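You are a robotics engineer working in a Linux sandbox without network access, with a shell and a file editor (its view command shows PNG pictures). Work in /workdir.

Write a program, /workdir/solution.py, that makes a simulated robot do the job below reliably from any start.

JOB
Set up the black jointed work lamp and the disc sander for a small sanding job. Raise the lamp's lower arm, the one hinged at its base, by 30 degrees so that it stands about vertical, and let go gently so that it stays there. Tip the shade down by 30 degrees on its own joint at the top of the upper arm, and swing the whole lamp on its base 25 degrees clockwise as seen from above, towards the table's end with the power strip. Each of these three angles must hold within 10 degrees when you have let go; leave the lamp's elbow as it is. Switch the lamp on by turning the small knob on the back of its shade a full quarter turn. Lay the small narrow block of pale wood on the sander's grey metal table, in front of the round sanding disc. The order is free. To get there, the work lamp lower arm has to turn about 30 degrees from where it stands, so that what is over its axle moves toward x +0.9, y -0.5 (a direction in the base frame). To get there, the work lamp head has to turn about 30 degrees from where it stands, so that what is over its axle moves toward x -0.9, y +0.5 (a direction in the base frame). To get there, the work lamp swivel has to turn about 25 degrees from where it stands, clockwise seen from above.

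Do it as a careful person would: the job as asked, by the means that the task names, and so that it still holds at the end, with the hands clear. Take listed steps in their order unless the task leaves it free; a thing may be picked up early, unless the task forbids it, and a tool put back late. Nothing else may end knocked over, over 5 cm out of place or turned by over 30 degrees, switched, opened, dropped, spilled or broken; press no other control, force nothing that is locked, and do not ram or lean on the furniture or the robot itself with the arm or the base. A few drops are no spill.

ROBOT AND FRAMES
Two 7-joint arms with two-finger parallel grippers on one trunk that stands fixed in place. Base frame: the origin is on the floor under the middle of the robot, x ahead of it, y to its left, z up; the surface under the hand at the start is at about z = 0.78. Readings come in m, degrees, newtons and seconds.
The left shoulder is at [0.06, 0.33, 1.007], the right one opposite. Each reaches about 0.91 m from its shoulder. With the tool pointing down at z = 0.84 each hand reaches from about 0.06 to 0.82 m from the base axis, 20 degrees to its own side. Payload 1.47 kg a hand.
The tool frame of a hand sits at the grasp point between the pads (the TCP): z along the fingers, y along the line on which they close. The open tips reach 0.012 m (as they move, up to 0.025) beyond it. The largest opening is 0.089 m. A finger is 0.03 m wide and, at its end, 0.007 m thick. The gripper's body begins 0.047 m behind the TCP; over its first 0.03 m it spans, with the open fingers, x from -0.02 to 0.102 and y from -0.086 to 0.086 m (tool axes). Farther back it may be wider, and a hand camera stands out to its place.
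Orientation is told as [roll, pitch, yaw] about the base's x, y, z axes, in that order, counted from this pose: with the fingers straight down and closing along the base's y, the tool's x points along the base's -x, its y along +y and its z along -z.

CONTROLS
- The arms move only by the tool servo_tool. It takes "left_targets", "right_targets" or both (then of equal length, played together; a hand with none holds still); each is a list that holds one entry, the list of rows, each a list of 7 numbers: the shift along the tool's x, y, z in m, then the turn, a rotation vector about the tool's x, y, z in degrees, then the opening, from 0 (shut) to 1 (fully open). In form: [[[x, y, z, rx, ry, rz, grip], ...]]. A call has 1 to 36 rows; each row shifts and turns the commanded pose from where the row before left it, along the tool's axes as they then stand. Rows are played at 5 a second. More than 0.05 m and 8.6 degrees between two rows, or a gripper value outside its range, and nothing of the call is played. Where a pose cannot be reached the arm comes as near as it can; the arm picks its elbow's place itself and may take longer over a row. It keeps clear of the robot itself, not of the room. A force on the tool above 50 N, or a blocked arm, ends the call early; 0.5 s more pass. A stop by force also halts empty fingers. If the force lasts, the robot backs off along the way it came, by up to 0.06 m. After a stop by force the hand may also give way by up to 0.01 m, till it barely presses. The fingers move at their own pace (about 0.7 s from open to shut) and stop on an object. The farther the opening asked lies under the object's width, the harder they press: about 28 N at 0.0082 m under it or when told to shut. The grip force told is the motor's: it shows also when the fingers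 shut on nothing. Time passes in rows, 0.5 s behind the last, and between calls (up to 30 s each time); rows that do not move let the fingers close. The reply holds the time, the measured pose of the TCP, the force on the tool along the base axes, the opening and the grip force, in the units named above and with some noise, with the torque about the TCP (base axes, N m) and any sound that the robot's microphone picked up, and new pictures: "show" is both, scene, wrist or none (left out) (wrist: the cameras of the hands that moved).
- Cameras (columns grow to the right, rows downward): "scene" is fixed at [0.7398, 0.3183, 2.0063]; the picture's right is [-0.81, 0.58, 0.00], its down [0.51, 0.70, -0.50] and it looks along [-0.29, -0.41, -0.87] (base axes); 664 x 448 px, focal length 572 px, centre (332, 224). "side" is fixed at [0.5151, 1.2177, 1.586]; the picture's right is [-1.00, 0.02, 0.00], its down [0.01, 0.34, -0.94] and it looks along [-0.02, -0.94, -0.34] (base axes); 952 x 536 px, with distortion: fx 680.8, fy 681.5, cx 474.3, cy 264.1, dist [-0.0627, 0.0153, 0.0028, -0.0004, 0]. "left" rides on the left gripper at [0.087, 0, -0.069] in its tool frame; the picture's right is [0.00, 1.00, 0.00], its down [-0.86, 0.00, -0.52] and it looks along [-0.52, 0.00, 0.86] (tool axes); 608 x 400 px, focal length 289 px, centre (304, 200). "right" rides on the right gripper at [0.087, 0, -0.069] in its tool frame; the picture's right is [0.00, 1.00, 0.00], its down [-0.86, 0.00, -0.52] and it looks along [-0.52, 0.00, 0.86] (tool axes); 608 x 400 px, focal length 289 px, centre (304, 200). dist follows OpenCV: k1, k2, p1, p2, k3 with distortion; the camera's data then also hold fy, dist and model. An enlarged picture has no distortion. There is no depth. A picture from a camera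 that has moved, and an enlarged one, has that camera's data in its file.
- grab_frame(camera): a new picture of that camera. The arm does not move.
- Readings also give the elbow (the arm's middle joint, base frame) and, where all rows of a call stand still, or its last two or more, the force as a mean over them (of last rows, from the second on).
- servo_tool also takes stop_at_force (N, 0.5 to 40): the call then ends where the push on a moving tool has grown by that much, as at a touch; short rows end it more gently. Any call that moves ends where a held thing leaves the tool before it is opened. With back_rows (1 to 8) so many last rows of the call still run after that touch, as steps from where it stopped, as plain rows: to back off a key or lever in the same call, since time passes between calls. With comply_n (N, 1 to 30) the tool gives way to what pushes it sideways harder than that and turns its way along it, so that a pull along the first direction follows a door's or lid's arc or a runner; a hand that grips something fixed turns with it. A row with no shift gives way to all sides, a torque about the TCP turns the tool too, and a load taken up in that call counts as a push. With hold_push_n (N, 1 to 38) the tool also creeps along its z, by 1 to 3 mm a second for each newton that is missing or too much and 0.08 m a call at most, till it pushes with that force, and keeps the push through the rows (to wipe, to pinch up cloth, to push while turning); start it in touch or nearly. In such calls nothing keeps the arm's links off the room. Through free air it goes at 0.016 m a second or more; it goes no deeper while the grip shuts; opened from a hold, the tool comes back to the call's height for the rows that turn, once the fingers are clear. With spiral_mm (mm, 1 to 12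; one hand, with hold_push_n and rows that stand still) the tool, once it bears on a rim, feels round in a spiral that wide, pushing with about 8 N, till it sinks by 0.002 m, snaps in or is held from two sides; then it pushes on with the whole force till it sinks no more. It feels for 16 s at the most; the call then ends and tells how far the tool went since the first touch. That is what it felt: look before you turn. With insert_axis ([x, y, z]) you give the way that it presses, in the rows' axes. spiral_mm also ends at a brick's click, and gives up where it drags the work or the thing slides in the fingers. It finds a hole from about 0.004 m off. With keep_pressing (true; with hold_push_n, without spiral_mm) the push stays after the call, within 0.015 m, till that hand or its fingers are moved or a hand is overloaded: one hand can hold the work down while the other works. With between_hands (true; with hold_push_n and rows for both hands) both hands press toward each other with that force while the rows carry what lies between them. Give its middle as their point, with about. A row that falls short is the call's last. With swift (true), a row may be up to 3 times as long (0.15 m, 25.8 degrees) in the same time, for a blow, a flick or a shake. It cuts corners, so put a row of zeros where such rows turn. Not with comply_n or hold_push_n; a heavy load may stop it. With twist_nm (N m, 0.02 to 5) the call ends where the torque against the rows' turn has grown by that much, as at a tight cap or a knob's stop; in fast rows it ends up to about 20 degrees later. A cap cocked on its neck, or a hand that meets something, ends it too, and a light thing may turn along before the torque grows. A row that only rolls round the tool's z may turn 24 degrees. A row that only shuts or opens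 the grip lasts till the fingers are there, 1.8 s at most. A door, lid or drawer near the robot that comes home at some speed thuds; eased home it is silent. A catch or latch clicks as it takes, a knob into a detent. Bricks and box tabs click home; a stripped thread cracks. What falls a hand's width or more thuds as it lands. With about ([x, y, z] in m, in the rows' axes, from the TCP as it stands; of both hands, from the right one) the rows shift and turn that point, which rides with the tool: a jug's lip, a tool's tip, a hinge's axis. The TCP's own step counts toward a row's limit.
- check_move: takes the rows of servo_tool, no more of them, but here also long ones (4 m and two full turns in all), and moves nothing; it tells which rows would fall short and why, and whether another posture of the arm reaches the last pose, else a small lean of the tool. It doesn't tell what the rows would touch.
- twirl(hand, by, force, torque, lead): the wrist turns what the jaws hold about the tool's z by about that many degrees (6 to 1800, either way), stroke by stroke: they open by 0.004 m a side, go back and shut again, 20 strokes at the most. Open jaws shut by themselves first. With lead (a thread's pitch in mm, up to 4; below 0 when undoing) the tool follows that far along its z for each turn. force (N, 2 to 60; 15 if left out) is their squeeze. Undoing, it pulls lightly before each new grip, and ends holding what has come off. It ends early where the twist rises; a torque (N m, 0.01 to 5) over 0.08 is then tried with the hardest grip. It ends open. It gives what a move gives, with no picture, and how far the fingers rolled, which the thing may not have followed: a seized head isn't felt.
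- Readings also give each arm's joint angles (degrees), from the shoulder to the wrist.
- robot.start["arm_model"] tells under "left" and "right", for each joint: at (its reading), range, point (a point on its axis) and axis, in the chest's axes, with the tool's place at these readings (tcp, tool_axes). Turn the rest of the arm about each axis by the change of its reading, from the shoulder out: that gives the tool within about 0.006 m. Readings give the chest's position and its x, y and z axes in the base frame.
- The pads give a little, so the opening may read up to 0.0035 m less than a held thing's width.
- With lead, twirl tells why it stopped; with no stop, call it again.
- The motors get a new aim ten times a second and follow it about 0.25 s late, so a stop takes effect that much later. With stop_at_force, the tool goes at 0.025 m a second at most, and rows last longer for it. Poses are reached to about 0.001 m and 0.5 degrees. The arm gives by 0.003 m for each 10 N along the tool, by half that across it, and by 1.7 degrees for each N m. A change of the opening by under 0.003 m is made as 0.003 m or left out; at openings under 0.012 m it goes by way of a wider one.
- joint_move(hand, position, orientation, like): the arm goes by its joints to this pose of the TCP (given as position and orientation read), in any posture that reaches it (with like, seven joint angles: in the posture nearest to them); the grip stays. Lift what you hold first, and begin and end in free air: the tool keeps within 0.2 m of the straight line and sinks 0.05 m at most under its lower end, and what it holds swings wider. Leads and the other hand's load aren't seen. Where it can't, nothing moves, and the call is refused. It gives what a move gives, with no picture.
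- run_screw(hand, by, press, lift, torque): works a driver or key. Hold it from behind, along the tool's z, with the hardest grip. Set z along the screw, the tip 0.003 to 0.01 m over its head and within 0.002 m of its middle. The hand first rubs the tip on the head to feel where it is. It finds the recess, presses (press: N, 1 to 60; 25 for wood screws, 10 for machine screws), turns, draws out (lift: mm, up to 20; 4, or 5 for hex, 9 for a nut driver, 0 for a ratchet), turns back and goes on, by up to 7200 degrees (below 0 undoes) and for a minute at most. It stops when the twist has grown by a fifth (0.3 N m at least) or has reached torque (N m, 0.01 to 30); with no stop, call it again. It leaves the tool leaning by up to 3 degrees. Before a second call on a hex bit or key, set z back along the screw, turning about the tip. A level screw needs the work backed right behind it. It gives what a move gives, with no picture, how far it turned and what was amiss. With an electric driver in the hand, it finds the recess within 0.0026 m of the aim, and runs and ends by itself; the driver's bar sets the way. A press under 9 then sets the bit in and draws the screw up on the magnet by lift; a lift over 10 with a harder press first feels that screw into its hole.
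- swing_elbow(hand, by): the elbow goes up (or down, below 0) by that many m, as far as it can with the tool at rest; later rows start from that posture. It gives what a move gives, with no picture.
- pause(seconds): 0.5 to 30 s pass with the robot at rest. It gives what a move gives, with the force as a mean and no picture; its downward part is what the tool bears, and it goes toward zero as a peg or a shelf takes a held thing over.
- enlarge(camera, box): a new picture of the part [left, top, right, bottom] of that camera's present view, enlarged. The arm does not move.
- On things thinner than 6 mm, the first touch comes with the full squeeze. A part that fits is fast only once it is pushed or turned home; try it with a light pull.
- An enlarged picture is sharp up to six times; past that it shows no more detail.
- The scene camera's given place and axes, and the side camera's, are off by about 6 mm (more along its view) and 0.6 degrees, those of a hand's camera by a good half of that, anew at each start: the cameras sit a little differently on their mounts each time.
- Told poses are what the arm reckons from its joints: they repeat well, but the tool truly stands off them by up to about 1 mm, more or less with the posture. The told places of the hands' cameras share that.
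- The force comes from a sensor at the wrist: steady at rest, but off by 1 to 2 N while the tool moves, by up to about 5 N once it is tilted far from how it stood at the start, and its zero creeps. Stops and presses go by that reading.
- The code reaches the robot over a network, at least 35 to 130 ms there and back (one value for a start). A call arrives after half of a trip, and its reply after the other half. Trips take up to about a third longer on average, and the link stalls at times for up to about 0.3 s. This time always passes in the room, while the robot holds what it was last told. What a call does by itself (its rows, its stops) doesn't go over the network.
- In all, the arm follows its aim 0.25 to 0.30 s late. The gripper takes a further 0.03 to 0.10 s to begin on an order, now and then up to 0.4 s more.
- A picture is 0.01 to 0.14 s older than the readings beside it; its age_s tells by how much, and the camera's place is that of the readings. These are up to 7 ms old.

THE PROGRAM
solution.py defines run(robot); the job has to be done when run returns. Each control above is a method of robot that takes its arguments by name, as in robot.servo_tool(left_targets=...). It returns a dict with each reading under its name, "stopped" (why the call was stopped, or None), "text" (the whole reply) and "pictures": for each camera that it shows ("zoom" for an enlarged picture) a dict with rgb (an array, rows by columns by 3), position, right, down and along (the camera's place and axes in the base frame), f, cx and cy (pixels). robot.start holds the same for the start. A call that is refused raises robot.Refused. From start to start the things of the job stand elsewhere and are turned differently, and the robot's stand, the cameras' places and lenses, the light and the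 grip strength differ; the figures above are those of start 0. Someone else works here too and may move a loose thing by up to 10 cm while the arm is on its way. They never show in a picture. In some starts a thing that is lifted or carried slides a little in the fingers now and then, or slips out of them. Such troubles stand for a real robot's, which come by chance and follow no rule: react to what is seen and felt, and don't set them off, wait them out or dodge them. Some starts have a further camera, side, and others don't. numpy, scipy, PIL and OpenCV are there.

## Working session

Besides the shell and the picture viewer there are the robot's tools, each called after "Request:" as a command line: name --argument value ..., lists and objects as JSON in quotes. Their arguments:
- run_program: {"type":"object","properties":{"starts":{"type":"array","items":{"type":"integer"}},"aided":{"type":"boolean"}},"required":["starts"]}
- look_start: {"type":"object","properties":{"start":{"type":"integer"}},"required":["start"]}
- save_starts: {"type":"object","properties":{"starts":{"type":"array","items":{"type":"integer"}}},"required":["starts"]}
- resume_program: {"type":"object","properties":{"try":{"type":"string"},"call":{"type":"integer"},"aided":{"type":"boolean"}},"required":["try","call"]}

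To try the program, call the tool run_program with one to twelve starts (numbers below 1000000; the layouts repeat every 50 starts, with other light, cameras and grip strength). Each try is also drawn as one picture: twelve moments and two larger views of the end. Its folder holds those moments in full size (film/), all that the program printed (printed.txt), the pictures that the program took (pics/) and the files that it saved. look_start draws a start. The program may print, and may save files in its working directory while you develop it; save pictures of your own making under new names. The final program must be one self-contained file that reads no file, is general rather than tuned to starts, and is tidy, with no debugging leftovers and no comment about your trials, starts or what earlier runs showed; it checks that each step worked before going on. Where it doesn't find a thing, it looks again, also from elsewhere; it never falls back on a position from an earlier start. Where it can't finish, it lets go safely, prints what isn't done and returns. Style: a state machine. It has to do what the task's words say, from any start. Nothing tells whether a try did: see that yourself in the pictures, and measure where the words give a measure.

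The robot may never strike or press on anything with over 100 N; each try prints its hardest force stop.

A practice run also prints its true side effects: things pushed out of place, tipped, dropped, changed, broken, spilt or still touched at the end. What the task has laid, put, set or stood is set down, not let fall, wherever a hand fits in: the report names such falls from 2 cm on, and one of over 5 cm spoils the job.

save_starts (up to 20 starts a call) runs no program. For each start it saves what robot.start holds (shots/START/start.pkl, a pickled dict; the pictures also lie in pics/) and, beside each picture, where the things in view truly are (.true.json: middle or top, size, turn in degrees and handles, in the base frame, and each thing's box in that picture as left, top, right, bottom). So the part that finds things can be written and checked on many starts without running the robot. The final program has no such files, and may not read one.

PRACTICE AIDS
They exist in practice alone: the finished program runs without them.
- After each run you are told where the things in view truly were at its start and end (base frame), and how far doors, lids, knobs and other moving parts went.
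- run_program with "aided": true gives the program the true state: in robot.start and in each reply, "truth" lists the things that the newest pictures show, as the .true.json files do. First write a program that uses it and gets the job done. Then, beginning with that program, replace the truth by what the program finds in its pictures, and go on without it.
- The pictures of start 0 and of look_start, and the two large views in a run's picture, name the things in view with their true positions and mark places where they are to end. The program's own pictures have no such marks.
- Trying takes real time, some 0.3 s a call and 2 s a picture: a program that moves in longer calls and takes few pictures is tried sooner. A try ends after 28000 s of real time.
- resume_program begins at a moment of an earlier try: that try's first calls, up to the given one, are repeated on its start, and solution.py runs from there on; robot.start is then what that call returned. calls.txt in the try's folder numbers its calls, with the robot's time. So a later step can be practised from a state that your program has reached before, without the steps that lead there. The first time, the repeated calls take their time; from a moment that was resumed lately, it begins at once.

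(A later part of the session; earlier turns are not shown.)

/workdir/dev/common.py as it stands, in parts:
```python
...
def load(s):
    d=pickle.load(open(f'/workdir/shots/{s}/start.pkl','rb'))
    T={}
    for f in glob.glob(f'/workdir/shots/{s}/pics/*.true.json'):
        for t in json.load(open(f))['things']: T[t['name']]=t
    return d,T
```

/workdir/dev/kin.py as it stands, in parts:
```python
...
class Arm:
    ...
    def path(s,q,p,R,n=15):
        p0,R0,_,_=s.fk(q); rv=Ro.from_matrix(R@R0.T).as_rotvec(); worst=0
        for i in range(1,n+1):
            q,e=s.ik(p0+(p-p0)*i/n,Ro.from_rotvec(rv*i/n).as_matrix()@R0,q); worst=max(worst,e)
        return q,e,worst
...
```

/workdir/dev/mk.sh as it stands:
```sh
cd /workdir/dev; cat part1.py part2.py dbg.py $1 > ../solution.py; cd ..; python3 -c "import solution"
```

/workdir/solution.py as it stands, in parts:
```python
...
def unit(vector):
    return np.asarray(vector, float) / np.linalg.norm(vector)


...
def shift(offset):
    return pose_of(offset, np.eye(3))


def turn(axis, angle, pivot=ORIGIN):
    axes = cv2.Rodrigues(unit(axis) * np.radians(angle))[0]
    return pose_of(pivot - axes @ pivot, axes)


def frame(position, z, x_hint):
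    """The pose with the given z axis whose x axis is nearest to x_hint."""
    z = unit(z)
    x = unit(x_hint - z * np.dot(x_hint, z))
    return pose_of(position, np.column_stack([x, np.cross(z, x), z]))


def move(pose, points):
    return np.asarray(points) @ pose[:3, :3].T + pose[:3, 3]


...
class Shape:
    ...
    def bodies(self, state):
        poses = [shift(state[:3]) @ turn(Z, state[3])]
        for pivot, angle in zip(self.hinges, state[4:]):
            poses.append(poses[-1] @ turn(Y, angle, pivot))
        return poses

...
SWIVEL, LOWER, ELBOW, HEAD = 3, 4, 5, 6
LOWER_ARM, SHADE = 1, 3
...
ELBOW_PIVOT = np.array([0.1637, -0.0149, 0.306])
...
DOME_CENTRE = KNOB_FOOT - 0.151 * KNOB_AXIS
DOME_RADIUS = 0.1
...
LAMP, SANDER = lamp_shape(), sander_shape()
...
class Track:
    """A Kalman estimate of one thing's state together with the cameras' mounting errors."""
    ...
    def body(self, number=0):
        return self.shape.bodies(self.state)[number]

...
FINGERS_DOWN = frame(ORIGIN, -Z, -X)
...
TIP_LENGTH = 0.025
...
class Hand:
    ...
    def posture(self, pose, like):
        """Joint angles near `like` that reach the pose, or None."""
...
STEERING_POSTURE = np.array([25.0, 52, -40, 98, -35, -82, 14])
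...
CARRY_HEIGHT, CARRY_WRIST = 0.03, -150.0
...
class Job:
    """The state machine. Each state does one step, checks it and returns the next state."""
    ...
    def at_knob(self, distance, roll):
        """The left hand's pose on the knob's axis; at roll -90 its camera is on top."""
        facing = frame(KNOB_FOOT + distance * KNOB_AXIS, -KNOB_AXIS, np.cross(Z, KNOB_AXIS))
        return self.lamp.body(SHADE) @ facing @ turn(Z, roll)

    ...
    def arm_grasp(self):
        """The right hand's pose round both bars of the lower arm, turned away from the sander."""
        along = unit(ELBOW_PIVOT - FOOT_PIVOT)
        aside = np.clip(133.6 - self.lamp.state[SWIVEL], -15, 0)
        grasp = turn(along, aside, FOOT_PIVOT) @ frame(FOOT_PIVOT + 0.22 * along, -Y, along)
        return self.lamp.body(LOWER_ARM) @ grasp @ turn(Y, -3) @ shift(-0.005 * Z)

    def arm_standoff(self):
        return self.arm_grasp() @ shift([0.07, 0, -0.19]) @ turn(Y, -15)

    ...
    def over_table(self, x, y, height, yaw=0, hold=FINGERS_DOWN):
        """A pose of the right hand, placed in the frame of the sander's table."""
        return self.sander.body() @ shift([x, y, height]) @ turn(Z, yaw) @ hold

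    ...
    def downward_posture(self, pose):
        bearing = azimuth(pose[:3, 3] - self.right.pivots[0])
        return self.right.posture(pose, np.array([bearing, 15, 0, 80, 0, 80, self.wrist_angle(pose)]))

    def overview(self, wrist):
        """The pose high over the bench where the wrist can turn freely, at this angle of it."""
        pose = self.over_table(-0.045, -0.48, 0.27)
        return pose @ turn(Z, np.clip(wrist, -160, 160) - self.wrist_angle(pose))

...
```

Request:
run_program --starts '[9,109,159,55]' --aided true

```text
start 9: the program ran to its end; ended at 104 s after 70 calls; force stops 0; side effects: none; picture: runs/016_start9/film.png
truly, at the start (base frame, m): work lamp lower arm middle [0.828, -0.176, 0.997], turned to 0.0 degrees (shut -35.0, open 10.0); work lamp head middle [0.521, 0.006, 1.24], turned to 0.0 degrees (shut -40.0, open 40.0); work lamp swivel middle [0.915, -0.24, 0.824], turned to 22.0 degrees (shut -46.0, open 40.0); work lamp switch middle [0.52, 0.072, 1.29], turned to 0.0 degrees (shut 0.0, open 90.0); wood scrap middle [0.51, -0.3, 0.793], turned -83.0 degrees; disc sander table middle [0.484, 0.098, 0.859], turned to 0.0 degrees (shut 0.0, open 22.0); work lamp upper arm middle [0.666, -0.083, 1.224], turned to 0.0 degrees (shut -40.0, open 15.0); power strip switch middle [0.465, 0.478, 0.838], turned to 36.0 degrees (shut 0.0, open 36.0); disc sander disc middle [0.553, 0.11, 0.913], turned to 0.0 degrees (shut 0.0, open 360.0)
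truly, at the end (base frame, m): work lamp lower arm middle [0.915, -0.223, 1.028], turned to -28.4 degrees (shut -35.0, open 10.0); work lamp head middle [0.816, -0.067, 1.352], turned to 30.0 degrees (shut -40.0, open 40.0); work lamp swivel middle [0.915, -0.24, 0.824], turned to -5.6 degrees (shut -46.0, open 40.0); work lamp switch middle [0.845, -0.006, 1.401], turned to 89.7 degrees (shut 0.0, open 90.0); wood scrap middle [0.51, -0.3, 0.793], turned -83.0 degrees; disc sander table middle [0.484, 0.098, 0.859], turned to 0.0 degrees (shut 0.0, open 22.0); disc sander disc middle [0.553, 0.11, 0.913], turned to 0.0 degrees (shut 0.0, open 360.0); work lamp upper arm middle [0.882, -0.176, 1.316], turned to 0.3 degrees (shut -40.0, open 15.0)
truly, parts that move: work lamp lower arm turns from -35 (shut) to 10 (open) degrees: 0 at the start, -28.4 to 0 on the way, -28.4 at the end; work lamp head turns from -40 (shut) to 40 (open) degrees: 0 at the start, 0 to 30 on the way, 30 at the end; work lamp swivel turns from -46 (shut) to 40 (open) degrees: 22 at the start, -6.2 to 22 on the way, -5.6 at the end; work lamp switch turns from 0 (shut) to 90 (open) degrees: 0 at the start, 0 to 89.7 on the way, 89.7 at the end; disc sander table turns from 0 (shut) to 22 (open) degrees: 0 at the start, 0 to 0 on the way, 0 at the end; work lamp upper arm turns from -40 (shut) to 15 (open) degrees: 0 at the start, 0 to 0.3 on the way, 0.3 at the end; power strip switch turns from 0 (shut) to 36 (open) degrees: 36 at the start, 36 to 36 on the way, 36 at the end; disc sander disc turns from 0 (shut) to 360 (open) degrees: 0 at the start, 0 to 0 on the way, 0 at the end
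Not done: lay the block on the sander's table

start 109: the program ran to its end; ended at 103 s after 69 calls; force stops 0; side effects: none; picture: runs/016_start109/film.png
truly, at the start (base frame, m): work lamp lower arm middle [0.828, -0.176, 0.997], turned to 0.0 degrees (shut -35.0, open 10.0); work lamp head middle [0.521, 0.006, 1.24], turned to 0.0 degrees (shut -40.0, open 40.0); work lamp swivel middle [0.915, -0.24, 0.824], turned to 22.0 degrees (shut -46.0, open 40.0); work lamp switch middle [0.52, 0.072, 1.29], turned to 0.0 degrees (shut 0.0, open 90.0); wood scrap middle [0.51, -0.3, 0.793], turned -83.0 degrees; disc sander table middle [0.484, 0.098, 0.859], turned to 0.0 degrees (shut 0.0, open 22.0); work lamp upper arm middle [0.666, -0.083, 1.224], turned to 0.0 degrees (shut -40.0, open 15.0); power strip switch middle [0.465, 0.478, 0.838], turned to 36.0 degrees (shut 0.0, open 36.0); disc sander disc middle [0.553, 0.11, 0.913], turned to 0.0 degrees (shut 0.0, open 360.0)
truly, at the end (base frame, m): work lamp lower arm middle [0.914, -0.222, 1.028], turned to -28.2 degrees (shut -35.0, open 10.0); work lamp head middle [0.809, -0.066, 1.356], turned to 27.5 degrees (shut -40.0, open 40.0); work lamp swivel middle [0.915, -0.24, 0.824], turned to -4.2 degrees (shut -46.0, open 40.0); work lamp switch middle [0.839, -0.006, 1.406], turned to 89.6 degrees (shut 0.0, open 90.0); wood scrap middle [0.51, -0.3, 0.793], turned -83.0 degrees; disc sander table middle [0.484, 0.098, 0.859], turned to 0.0 degrees (shut 0.0, open 22.0); disc sander disc middle [0.553, 0.11, 0.913], turned to 0.0 degrees (shut 0.0, open 360.0); work lamp upper arm middle [0.879, -0.175, 1.316], turned to 0.3 degrees (shut -40.0, open 15.0)
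truly, parts that move: work lamp lower arm turns from -35 (shut) to 10 (open) degrees: 0 at the start, -28.2 to 0.1 on the way, -28.2 at the end; work lamp head turns from -40 (shut) to 40 (open) degrees: 0 at the start, 0 to 27.5 on the way, 27.5 at the end; work lamp swivel turns from -46 (shut) to 40 (open) degrees: 22 at the start, -5.6 to 22 on the way, -4.2 at the end; work lamp switch turns from 0 (shut) to 90 (open) degrees: 0 at the start, 0 to 89.6 on the way, 89.6 at the end; disc sander table turns from 0 (shut) to 22 (open) degrees: 0 at the start, 0 to 0 on the way, 0 at the end; work lamp upper arm turns from -40 (shut) to 15 (open) degrees: 0 at the start, 0 to 0.3 on the way, 0.3 at the end; power strip switch turns from 0 (shut) to 36 (open) degrees: 36 at the start, 36 to 36 on the way, 36 at the end; disc sander disc turns from 0 (shut) to 360 (open) degrees: 0 at the start, 0 to 0 on the way, 0 at the end
Not done: lay the block on the sander's table

start 159: the program ran to its end; ended at 99 s after 69 calls; force stops 0; side effects: none; picture: runs/016_start159/film.png
truly, at the start (base frame, m): work lamp lower arm middle [0.828, -0.176, 0.997], turned to 0.0 degrees (shut -35.0, open 10.0); work lamp head middle [0.521, 0.006, 1.24], turned to 0.0 degrees (shut -40.0, open 40.0); work lamp swivel middle [0.915, -0.24, 0.824], turned to 22.0 degrees (shut -46.0, open 40.0); work lamp switch middle [0.52, 0.072, 1.29], turned to 0.0 degrees (shut 0.0, open 90.0); wood scrap middle [0.51, -0.3, 0.793], turned -83.0 degrees; disc sander table middle [0.484, 0.098, 0.859], turned to 0.0 degrees (shut 0.0, open 22.0); work lamp upper arm middle [0.666, -0.083, 1.224], turned to 0.0 degrees (shut -40.0, open 15.0); power strip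 switch middle [0.465, 0.478, 0.838], turned to 36.0 degrees (shut 0.0, open 36.0); disc sander disc middle [0.553, 0.11, 0.913], turned to 0.0 degrees (shut 0.0, open 360.0)
truly, at the end (base frame, m): work lamp lower arm middle [0.915, -0.223, 1.028], turned to -28.3 degrees (shut -35.0, open 10.0); work lamp head middle [0.81, -0.067, 1.355], turned to 28.4 degrees (shut -40.0, open 40.0); work lamp swivel middle [0.915, -0.24, 0.824], turned to -4.2 degrees (shut -46.0, open 40.0); work lamp switch middle [0.839, -0.008, 1.405], turned to 89.5 degrees (shut 0.0, open 90.0); wood scrap middle [0.51, -0.3, 0.793], turned -83.0 degrees; disc sander table middle [0.484, 0.098, 0.859], turned to 0.0 degrees (shut 0.0, open 22.0); disc sander disc middle [0.553, 0.11, 0.913], turned to 0.0 degrees (shut 0.0, open 360.0); work lamp upper arm middle [0.88, -0.176, 1.316], turned to 0.3 degrees (shut -40.0, open 15.0)
truly, parts that move: work lamp lower arm turns from -35 (shut) to 10 (open) degrees: 0 at the start, -28.3 to 0 on the way, -28.3 at the end; work lamp head turns from -40 (shut) to 40 (open) degrees: 0 at the start, 0 to 28.4 on the way, 28.4 at the end; work lamp swivel turns from -46 (shut) to 40 (open) degrees: 22 at the start, -4.6 to 22.1 on the way, -4.2 at the end; work lamp switch turns from 0 (shut) to 90 (open) degrees: 0 at the start, 0 to 89.5 on the way, 89.5 at the end; disc sander table turns from 0 (shut) to 22 (open) degrees: 0 at the start, 0 to 0 on the way, 0 at the end; work lamp upper arm turns from -40 (shut) to 15 (open) degrees: 0 at the start, 0 to 0.3 on the way, 0.3 at the end; power strip switch turns from 0 (shut) to 36 (open) degrees: 36 at the start, 36 to 36 on the way, 36 at the end; disc sander disc turns from 0 (shut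) to 360 (open) degrees: 0 at the start, 0 to 0 on the way, 0 at the end
Not done: lay the block on the sander's table

start 55: the program ran to its end; ended at 105 s after 71 calls; force stops 0; side effects: none; picture: runs/016_start55/film.png
truly, at the start (base frame, m): work lamp lower arm middle [0.778, -0.026, 0.997], turned to 0.0 degrees (shut -35.0, open 10.0); work lamp head middle [0.471, 0.156, 1.24], turned to 0.0 degrees (shut -40.0, open 40.0); work lamp swivel middle [0.865, -0.09, 0.824], turned to 22.0 degrees (shut -46.0, open 40.0); work lamp switch middle [0.47, 0.222, 1.29], turned to 0.0 degrees (shut 0.0, open 90.0); wood scrap middle [0.534, -0.434, 0.793], turned -97.0 degrees; disc sander table middle [0.434, 0.248, 0.859], turned to 0.0 degrees (shut 0.0, open 22.0); disc sander disc middle [0.503, 0.26, 0.913], turned to 0.0 degrees (shut 0.0, open 360.0); work lamp upper arm middle [0.616, 0.067, 1.224], turned to 0.0 degrees (shut -40.0, open 15.0); belt cleaning block middle [0.4, -0.248, 0.8], turned -180.0 degrees
truly, at the end (base frame, m): work lamp lower arm middle [0.864, -0.072, 1.028], turned to -28.2 degrees (shut -35.0, open 10.0); work lamp head middle [0.76, 0.084, 1.353], turned to 29.0 degrees (shut -40.0, open 40.0); work lamp swivel middle [0.865, -0.09, 0.824], turned to -4.3 degrees (shut -46.0, open 40.0); work lamp switch middle [0.789, 0.144, 1.402], turned to 89.6 degrees (shut 0.0, open 90.0); wood scrap middle [0.534, -0.434, 0.793], turned -97.0 degrees; disc sander table middle [0.434, 0.248, 0.859], turned to 0.0 degrees (shut 0.0, open 22.0); disc sander disc middle [0.503, 0.26, 0.913], turned to 0.0 degrees (shut 0.0, open 360.0); work lamp upper arm middle [0.829, -0.025, 1.316], turned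 to 0.3 degrees (shut -40.0, open 15.0)
truly, parts that move: work lamp lower arm turns from -35 (shut) to 10 (open) degrees: 0 at the start, -28.2 to 0 on the way, -28.2 at the end; work lamp head turns from -40 (shut) to 40 (open) degrees: 0 at the start, 0 to 29 on the way, 29 at the end; work lamp swivel turns from -46 (shut) to 40 (open) degrees: 22 at the start, -4.4 to 22 on the way, -4.3 at the end; work lamp switch turns from 0 (shut) to 90 (open) degrees: 0 at the start, 0 to 89.6 on the way, 89.6 at the end; disc sander table turns from 0 (shut) to 22 (open) degrees: 0 at the start, 0 to 0 on the way, 0 at the end; disc sander disc turns from 0 (shut) to 360 (open) degrees: 0 at the start, 0 to 0 on the way, 0 at the end; work lamp upper arm turns from -40 (shut) to 15 (open) degrees: 0 at the start, 0 to 0.3 on the way, 0.3 at the end; disc sander switch turns from 0 (shut) to 36 (open) degrees: -0 at the start, -0 to -0 on the way, -0 at the end
Not done: lay the block on the sander's table
```

```bash
cd /workdir; for s in 9 109 55; do awk '/== raise_arm/,/== check_lamp/' runs/016_start$s/log.txt | cut -c1-140; done; grep -h "se r" runs/016_start*/log.txt | python3 -c "
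import sys,re,numpy as np
m=[np.linalg.norm(eval(re.search(r'F (\[.*?\])',l).group(1))) for l in sys.stdin]; print(np.sort(m)[-8:])"
```

```text
== raise_arm
   . se r t 85.2 [ 0.882 -0.168  1.035] F [-9.0, 7.2, -3.0] T [-1.12, 0.04, -0.17] o 0.0347 [ 18  66 -29  63 -16 -45  21]  
   . se r t 86.8 [ 0.892 -0.18   1.041] F [-7.4, 15.7, -6.7] T [-0.74, 0.01, 0.16] o 0.0353 [ 14  66 -26  58 -21 -42  27]  
   . se r t 88.2 [ 0.902 -0.198  1.047] F [-0.3, 19.2, -6.3] T [-0.7, 0.1, -0.04] o 0.0336 [ 10  67 -24  53 -27 -39  33]  
   . se r t 89.4 [ 0.908 -0.209  1.049] F [4.8, 20.8, -6.1] T [-0.81, 0.1, -0.01] o 0.0336 [  7  68 -21  49 -32 -37  38]  
   . se r t 90.7 [ 0.915 -0.222  1.051] F [2.7, 19.0, -5.9] T [-0.79, 0.35, -0.14] o 0.0336 [  2  71 -15  40 -42 -33  48]  
   . se r t 91.7 [ 0.915 -0.222  1.051] F [-5.9, 15.0, -4.9] T [-0.5, 0.14, -0.06] o 0.0336 [  2  72 -15  39 -43 -33  48]  
   . se r t 92.7 [ 0.915 -0.222  1.051] F [13.3, 10.4, -1.6] T [-0.48, 0.27, 0.07] o 0.0336 [  3  70 -16  42 -40 -33  47]  
   . se r t 93.6 [ 0.915 -0.222  1.051] F [15.0, 9.3, 0.4] T [-0.46, 0.3, 0.04] o 0.0336 [  3  70 -16  42 -40 -33  46]  
  lamp [  0.918  -0.24    0.782  -5.089 -28.347   0.634  30.404] sup 0.71 knob [ 0.842 -0.012  1.394] TRUE [-5.6, -28.4, 0.3, 30.0, 89.6] [0
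   . se r t 98.0 [ 0.915 -0.222  1.051] F [-1.0, -0.2, 2.0] T [-0.1, 0.29, -0.05] o 0.0886 [  3  71 -16  41 -40 -33  46]  
   . se r t 99.4 [ 0.846 -0.254  1.051] F [-1.1, 0.0, 1.7] T [-0.08, 0.28, -0.07] o 0.0886 [ 11  52 -24  81 -27 -51  34]  
== check_lamp
== raise_arm
   . se r t 84.8 [ 0.881 -0.167  1.038] F [-7.8, 7.4, -2.7] T [-0.86, -0.15, -0.09] o 0.0348 [ 20  65 -31  64 -15 -45  21]  
   . se r t 86.4 [ 0.891 -0.179  1.043] F [-6.0, 16.3, -6.6] T [-0.54, -0.2, 0.21] o 0.0351 [ 15  66 -27  59 -21 -42  28]  
   . se r t 87.8 [ 0.898 -0.195  1.048] F [1.8, 20.5, -7.0] T [-0.62, -0.2, 0.19] o 0.0339 [ 12  66 -25  56 -25 -40  32]  
   . se r t 89.1 [ 0.906 -0.208  1.051] F [3.0, 21.1, -6.0] T [-0.67, -0.2, 0.15] o 0.0336 [  9  67 -22  52 -30 -37  38]  
   . se r t 90.3 [ 0.914 -0.22   1.053] F [0.3, 18.8, -5.3] T [-0.34, 0.12, -0.14] o 0.0336 [  4  69 -17  44 -39 -34  46]  
   . se r t 91.1 [ 0.914 -0.22   1.053] F [1.2, 16.0, -4.6] T [-0.42, 0.03, -0.06] o 0.0336 [  4  69 -17  44 -39 -34  46]  
   . se r t 92.2 [ 0.913 -0.22   1.053] F [11.8, 12.0, -1.6] T [-0.45, -0.01, 0.18] o 0.0336 [  5  69 -18  46 -37 -34  45]  
  lamp [  0.917  -0.238   0.783  -3.687 -28.104   0.289  27.961] sup 0.75 knob [ 0.834 -0.011  1.402] TRUE [-4.2, -28.2, 0.3, 27.4, 89.6] [0
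   . se r t 96.3 [ 0.913 -0.219  1.054] F [0.5, -0.4, 0.2] T [0.0, 0.02, 0.1] o 0.0887 [  5  69 -18  45 -37 -34  45]  
   . se r t 97.7 [ 0.845 -0.254  1.057] F [0.5, -0.3, 0.2] T [-0.01, 0.03, 0.09] o 0.0887 [ 12  51 -25  82 -28 -51  34]  
== check_lamp
== raise_arm
   . se r t 86.0 [ 0.827 -0.02   1.036] F [-12.6, 11.0, -13.3] T [-0.97, -0.95, -0.1] o 0.0348 [ 38  60 -29  75   8 -42   0]  
   . se r t 87.6 [ 0.84  -0.038  1.044] F [-12.5, 12.8, -13.2] T [-0.49, -0.82, -0.01] o 0.0344 [ 34  59 -26  73   5 -40   5]  
   . se r t 89.0 [ 0.849 -0.051  1.048] F [-11.6, 12.8, -13.3] T [-0.44, -0.81, -0.15] o 0.0337 [ 32  59 -24  72   2 -38   8]  
   . se r t 90.3 [ 0.855 -0.061  1.05 ] F [-10.1, 12.8, -13.0] T [-0.4, -0.88, -0.08] o 0.0337 [ 29  58 -21  71  -1 -37  11]  
   . se r t 91.5 [ 0.862 -0.07   1.051] F [-9.0, 13.1, -12.6] T [-0.36, -0.85, 0.14] o 0.0337 [ 27  57 -19  70  -3 -35  14]  
   . se r t 92.4 [ 0.862 -0.071  1.051] F [-10.1, 13.7, -11.6] T [-0.5, -0.49, -0.19] o 0.0337 [ 27  58 -19  70  -3 -35  14]  
   . se r t 93.5 [ 0.862 -0.071  1.051] F [-1.8, 8.7, -9.7] T [-0.45, -0.68, -0.13] o 0.0337 [ 27  58 -19  70  -2 -35  13]  
   . se r t 94.3 [ 0.862 -0.071  1.051] F [1.8, 8.2, -8.4] T [-0.45, -0.71, 0.02] o 0.0337 [ 27  58 -20  70  -2 -35  13]  
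   . se r t 95.2 [ 0.862 -0.071  1.051] F [3.8, 6.6, -7.1] T [-0.45, -0.65, -0.23] o 0.0337 [ 28  58 -20  70  -1 -36  13]  
  lamp [  0.866  -0.092   0.782  -4.259 -27.279  -0.852  30.177] sup 0.76 knob [0.784 0.138 1.396] TRUE [-4.4, -28.2, 0.3, 29.0, 89.6] [0.78
   . se r t 99.0 [ 0.862 -0.071  1.051] F [-2.7, -0.2, -3.9] T [0.16, -0.64, -0.12] o 0.0888 [ 28  58 -20  70  -1 -36  12]  
   . se r t 100.5 [ 0.793 -0.095  1.055] F [-2.4, -0.5, -3.5] T [0.14, -0.58, -0.06] o 0.0888 [ 32  44 -20  96   0 -47  11]  
== check_lamp
[21.80114676 22.06218484 22.14068653 22.2011261  22.23353323 22.43234272
 23.43693666 24.49183537]
```

```bash
cd /workdir; sh dev/mk.sh; cat dev/common.py; cat > dev/reach.py <<'EOF'
import sys, pickle; sys.path.insert(0,'/workdir')
from solution import *
class R: pass
r=R(); r.start=pickle.load(open('/workdir/shots/0/start.pkl','rb'))
job=Job(r)
for bx,by in product((0.765,0.815,0.865,0.915),(-0.29,-0.24,-0.14,-0.09,-0.04)):
    job.lamp=Track(LAMP,[bx,by,0.78,148.6,0,0,0],np.ones(7))
    job.sander=Track(SANDER,[bx-0.431,by+0.338,0.873,0],np.ones(4))
    out=[]
    L,Rr=job.left,job.right
    j=L.home
    for d,roll in((0.09,0),(0.07,-90),(0.03,-90),(0.03,0)):
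        jj=L.posture(job.at_knob(d,roll),j); out.append('x' if jj is None else str(int(jj[3]))); j=j if jj is None else jj
    out.append('|')
    j=Rr.posture(job.arm_standoff(),STEERING_POSTURE); out.append('x' if j is None else str(int(j[3])))
    if j is None: j=STEERING_POSTURE
    hold=np.linalg.inv(job.lamp.body(1))@job.arm_grasp()
    for sw,lo in((148.6,0),(138.6,-12),(123.6,-12),(124.6,-20),(124.6,-28.5)):
        job.lamp.vector[3:5]=sw,lo
        jj=Rr.posture(job.lamp.body(1)@hold,j); out.append('x' if jj is None else str(int(jj[3]))); j=j if jj is None else jj
    out.append('|')
    job.lamp.vector[3:5]=123.6,-12
    st=job.lamp.state
    outward = unit((DOME_CENTRE - ELBOW_PIVOT) * [1, 0, 1]); spot = DOME_CENTRE + DOME_RADIUS * outward
    direction = job.lamp.body(SHADE - 1)[:3, :3] @ -outward
    j=np.array([106,-21,-78,81,14,56,-41.])
    for h in (0,30):
        st[HEAD]=h
        jj=L.posture(frame(move(LAMP.bodies(st)[SHADE], spot) - TIP_LENGTH * direction, direction, Z),j); out.append('x' if jj is None else str(int(jj[3]))); j=j if jj is None else jj
    out.append('|')
    for lean in (0,20,40):
        hold=shift([0,0,0.027])@turn(Y,-lean)@FINGERS_DOWN
        jj=job.downward_posture(job.over_table(0.01,0.01,CARRY_HEIGHT,hold=hold)); out.append('x' if jj is None else str(int(jj[3])))
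    jj=job.downward_posture(job.overview(-150)); out.append('x' if jj is None else str(int(jj[3])))
    print(bx,by,' '.join(out))
EOF
python3 dev/reach.py
```

```text
import pickle, json, glob, numpy as np, cv2
def load(s):
    d=pickle.load(open(f'/workdir/shots/{s}/start.pkl','rb'))
    T={}
    for f in glob.glob(f'/workdir/shots/{s}/pics/*.true.json'):
        for t in json.load(open(f))['things']: T[t['name']]=t
    return d,T
0.765 -0.29 96 99 104 104 | 144 107 108 115 112 107 | 106 118 | 118 128 134 122
0.765 -0.24 96 99 105 105 | 151 109 109 115 112 108 | 107 121 | 108 119 124 123
0.765 -0.14 91 95 103 103 | 158 110 109 109 108 106 | 106 122 | 84 96 102 124
0.765 -0.09 86 91 100 100 | 159 108 106 103 104 103 | 104 120 | 67 81 89 122
0.765 -0.04 79 86 96 95 | 157 104 102 95 97 97 | 100 118 | 35 62 73 120
0.815 -0.29 87 91 96 96 | 134 91 92 102 97 91 | 98 110 | 111 123 130 117
0.815 -0.24 87 91 97 97 | 139 94 94 101 98 93 | 100 113 | 101 114 121 119
0.815 -0.14 82 87 95 95 | 147 95 94 96 95 92 | 99 114 | 75 90 99 119
0.815 -0.09 77 83 92 92 | 148 93 92 90 90 88 | 97 113 | 55 75 85 117
0.815 -0.04 69 77 88 87 | 146 89 87 82 83 83 | 93 110 | x 52 68 115
0.865 -0.29 76 80 86 85 | 122 72 73 86 80 72 | 89 101 | 102 117 125 111
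0.865 -0.24 76 80 87 87 | 128 76 76 86 81 74 | 91 103 | 92 107 116 112
0.865 -0.14 70 76 85 85 | 135 77 76 80 78 74 | 90 105 | 63 83 94 112
0.865 -0.09 64 71 82 81 | 136 74 73 74 73 70 | 87 103 | 24 66 80 111
0.865 -0.04 55 64 77 76 | 135 70 68 65 65 63 | 83 101 | x 34 61 108
0.915 -0.29 61 66 73 72 | 110 39 41 66 56 32 | 77 90 | 92 110 119 103
0.915 -0.24 61 67 75 74 | 116 47 47 66 58 43 | 79 92 | 81 100 110 105
0.915 -0.14 53 62 73 72 | 122 49 48 59 54 45 | 79 94 | 43 74 88 105
0.915 -0.09 44 55 69 68 | 123 45 43 50 46 37 | 76 92 | x 53 73 103
0.915 -0.04 22 0 x x | 122 34 26 30 22 x | 71 90 | x x 50 100
```

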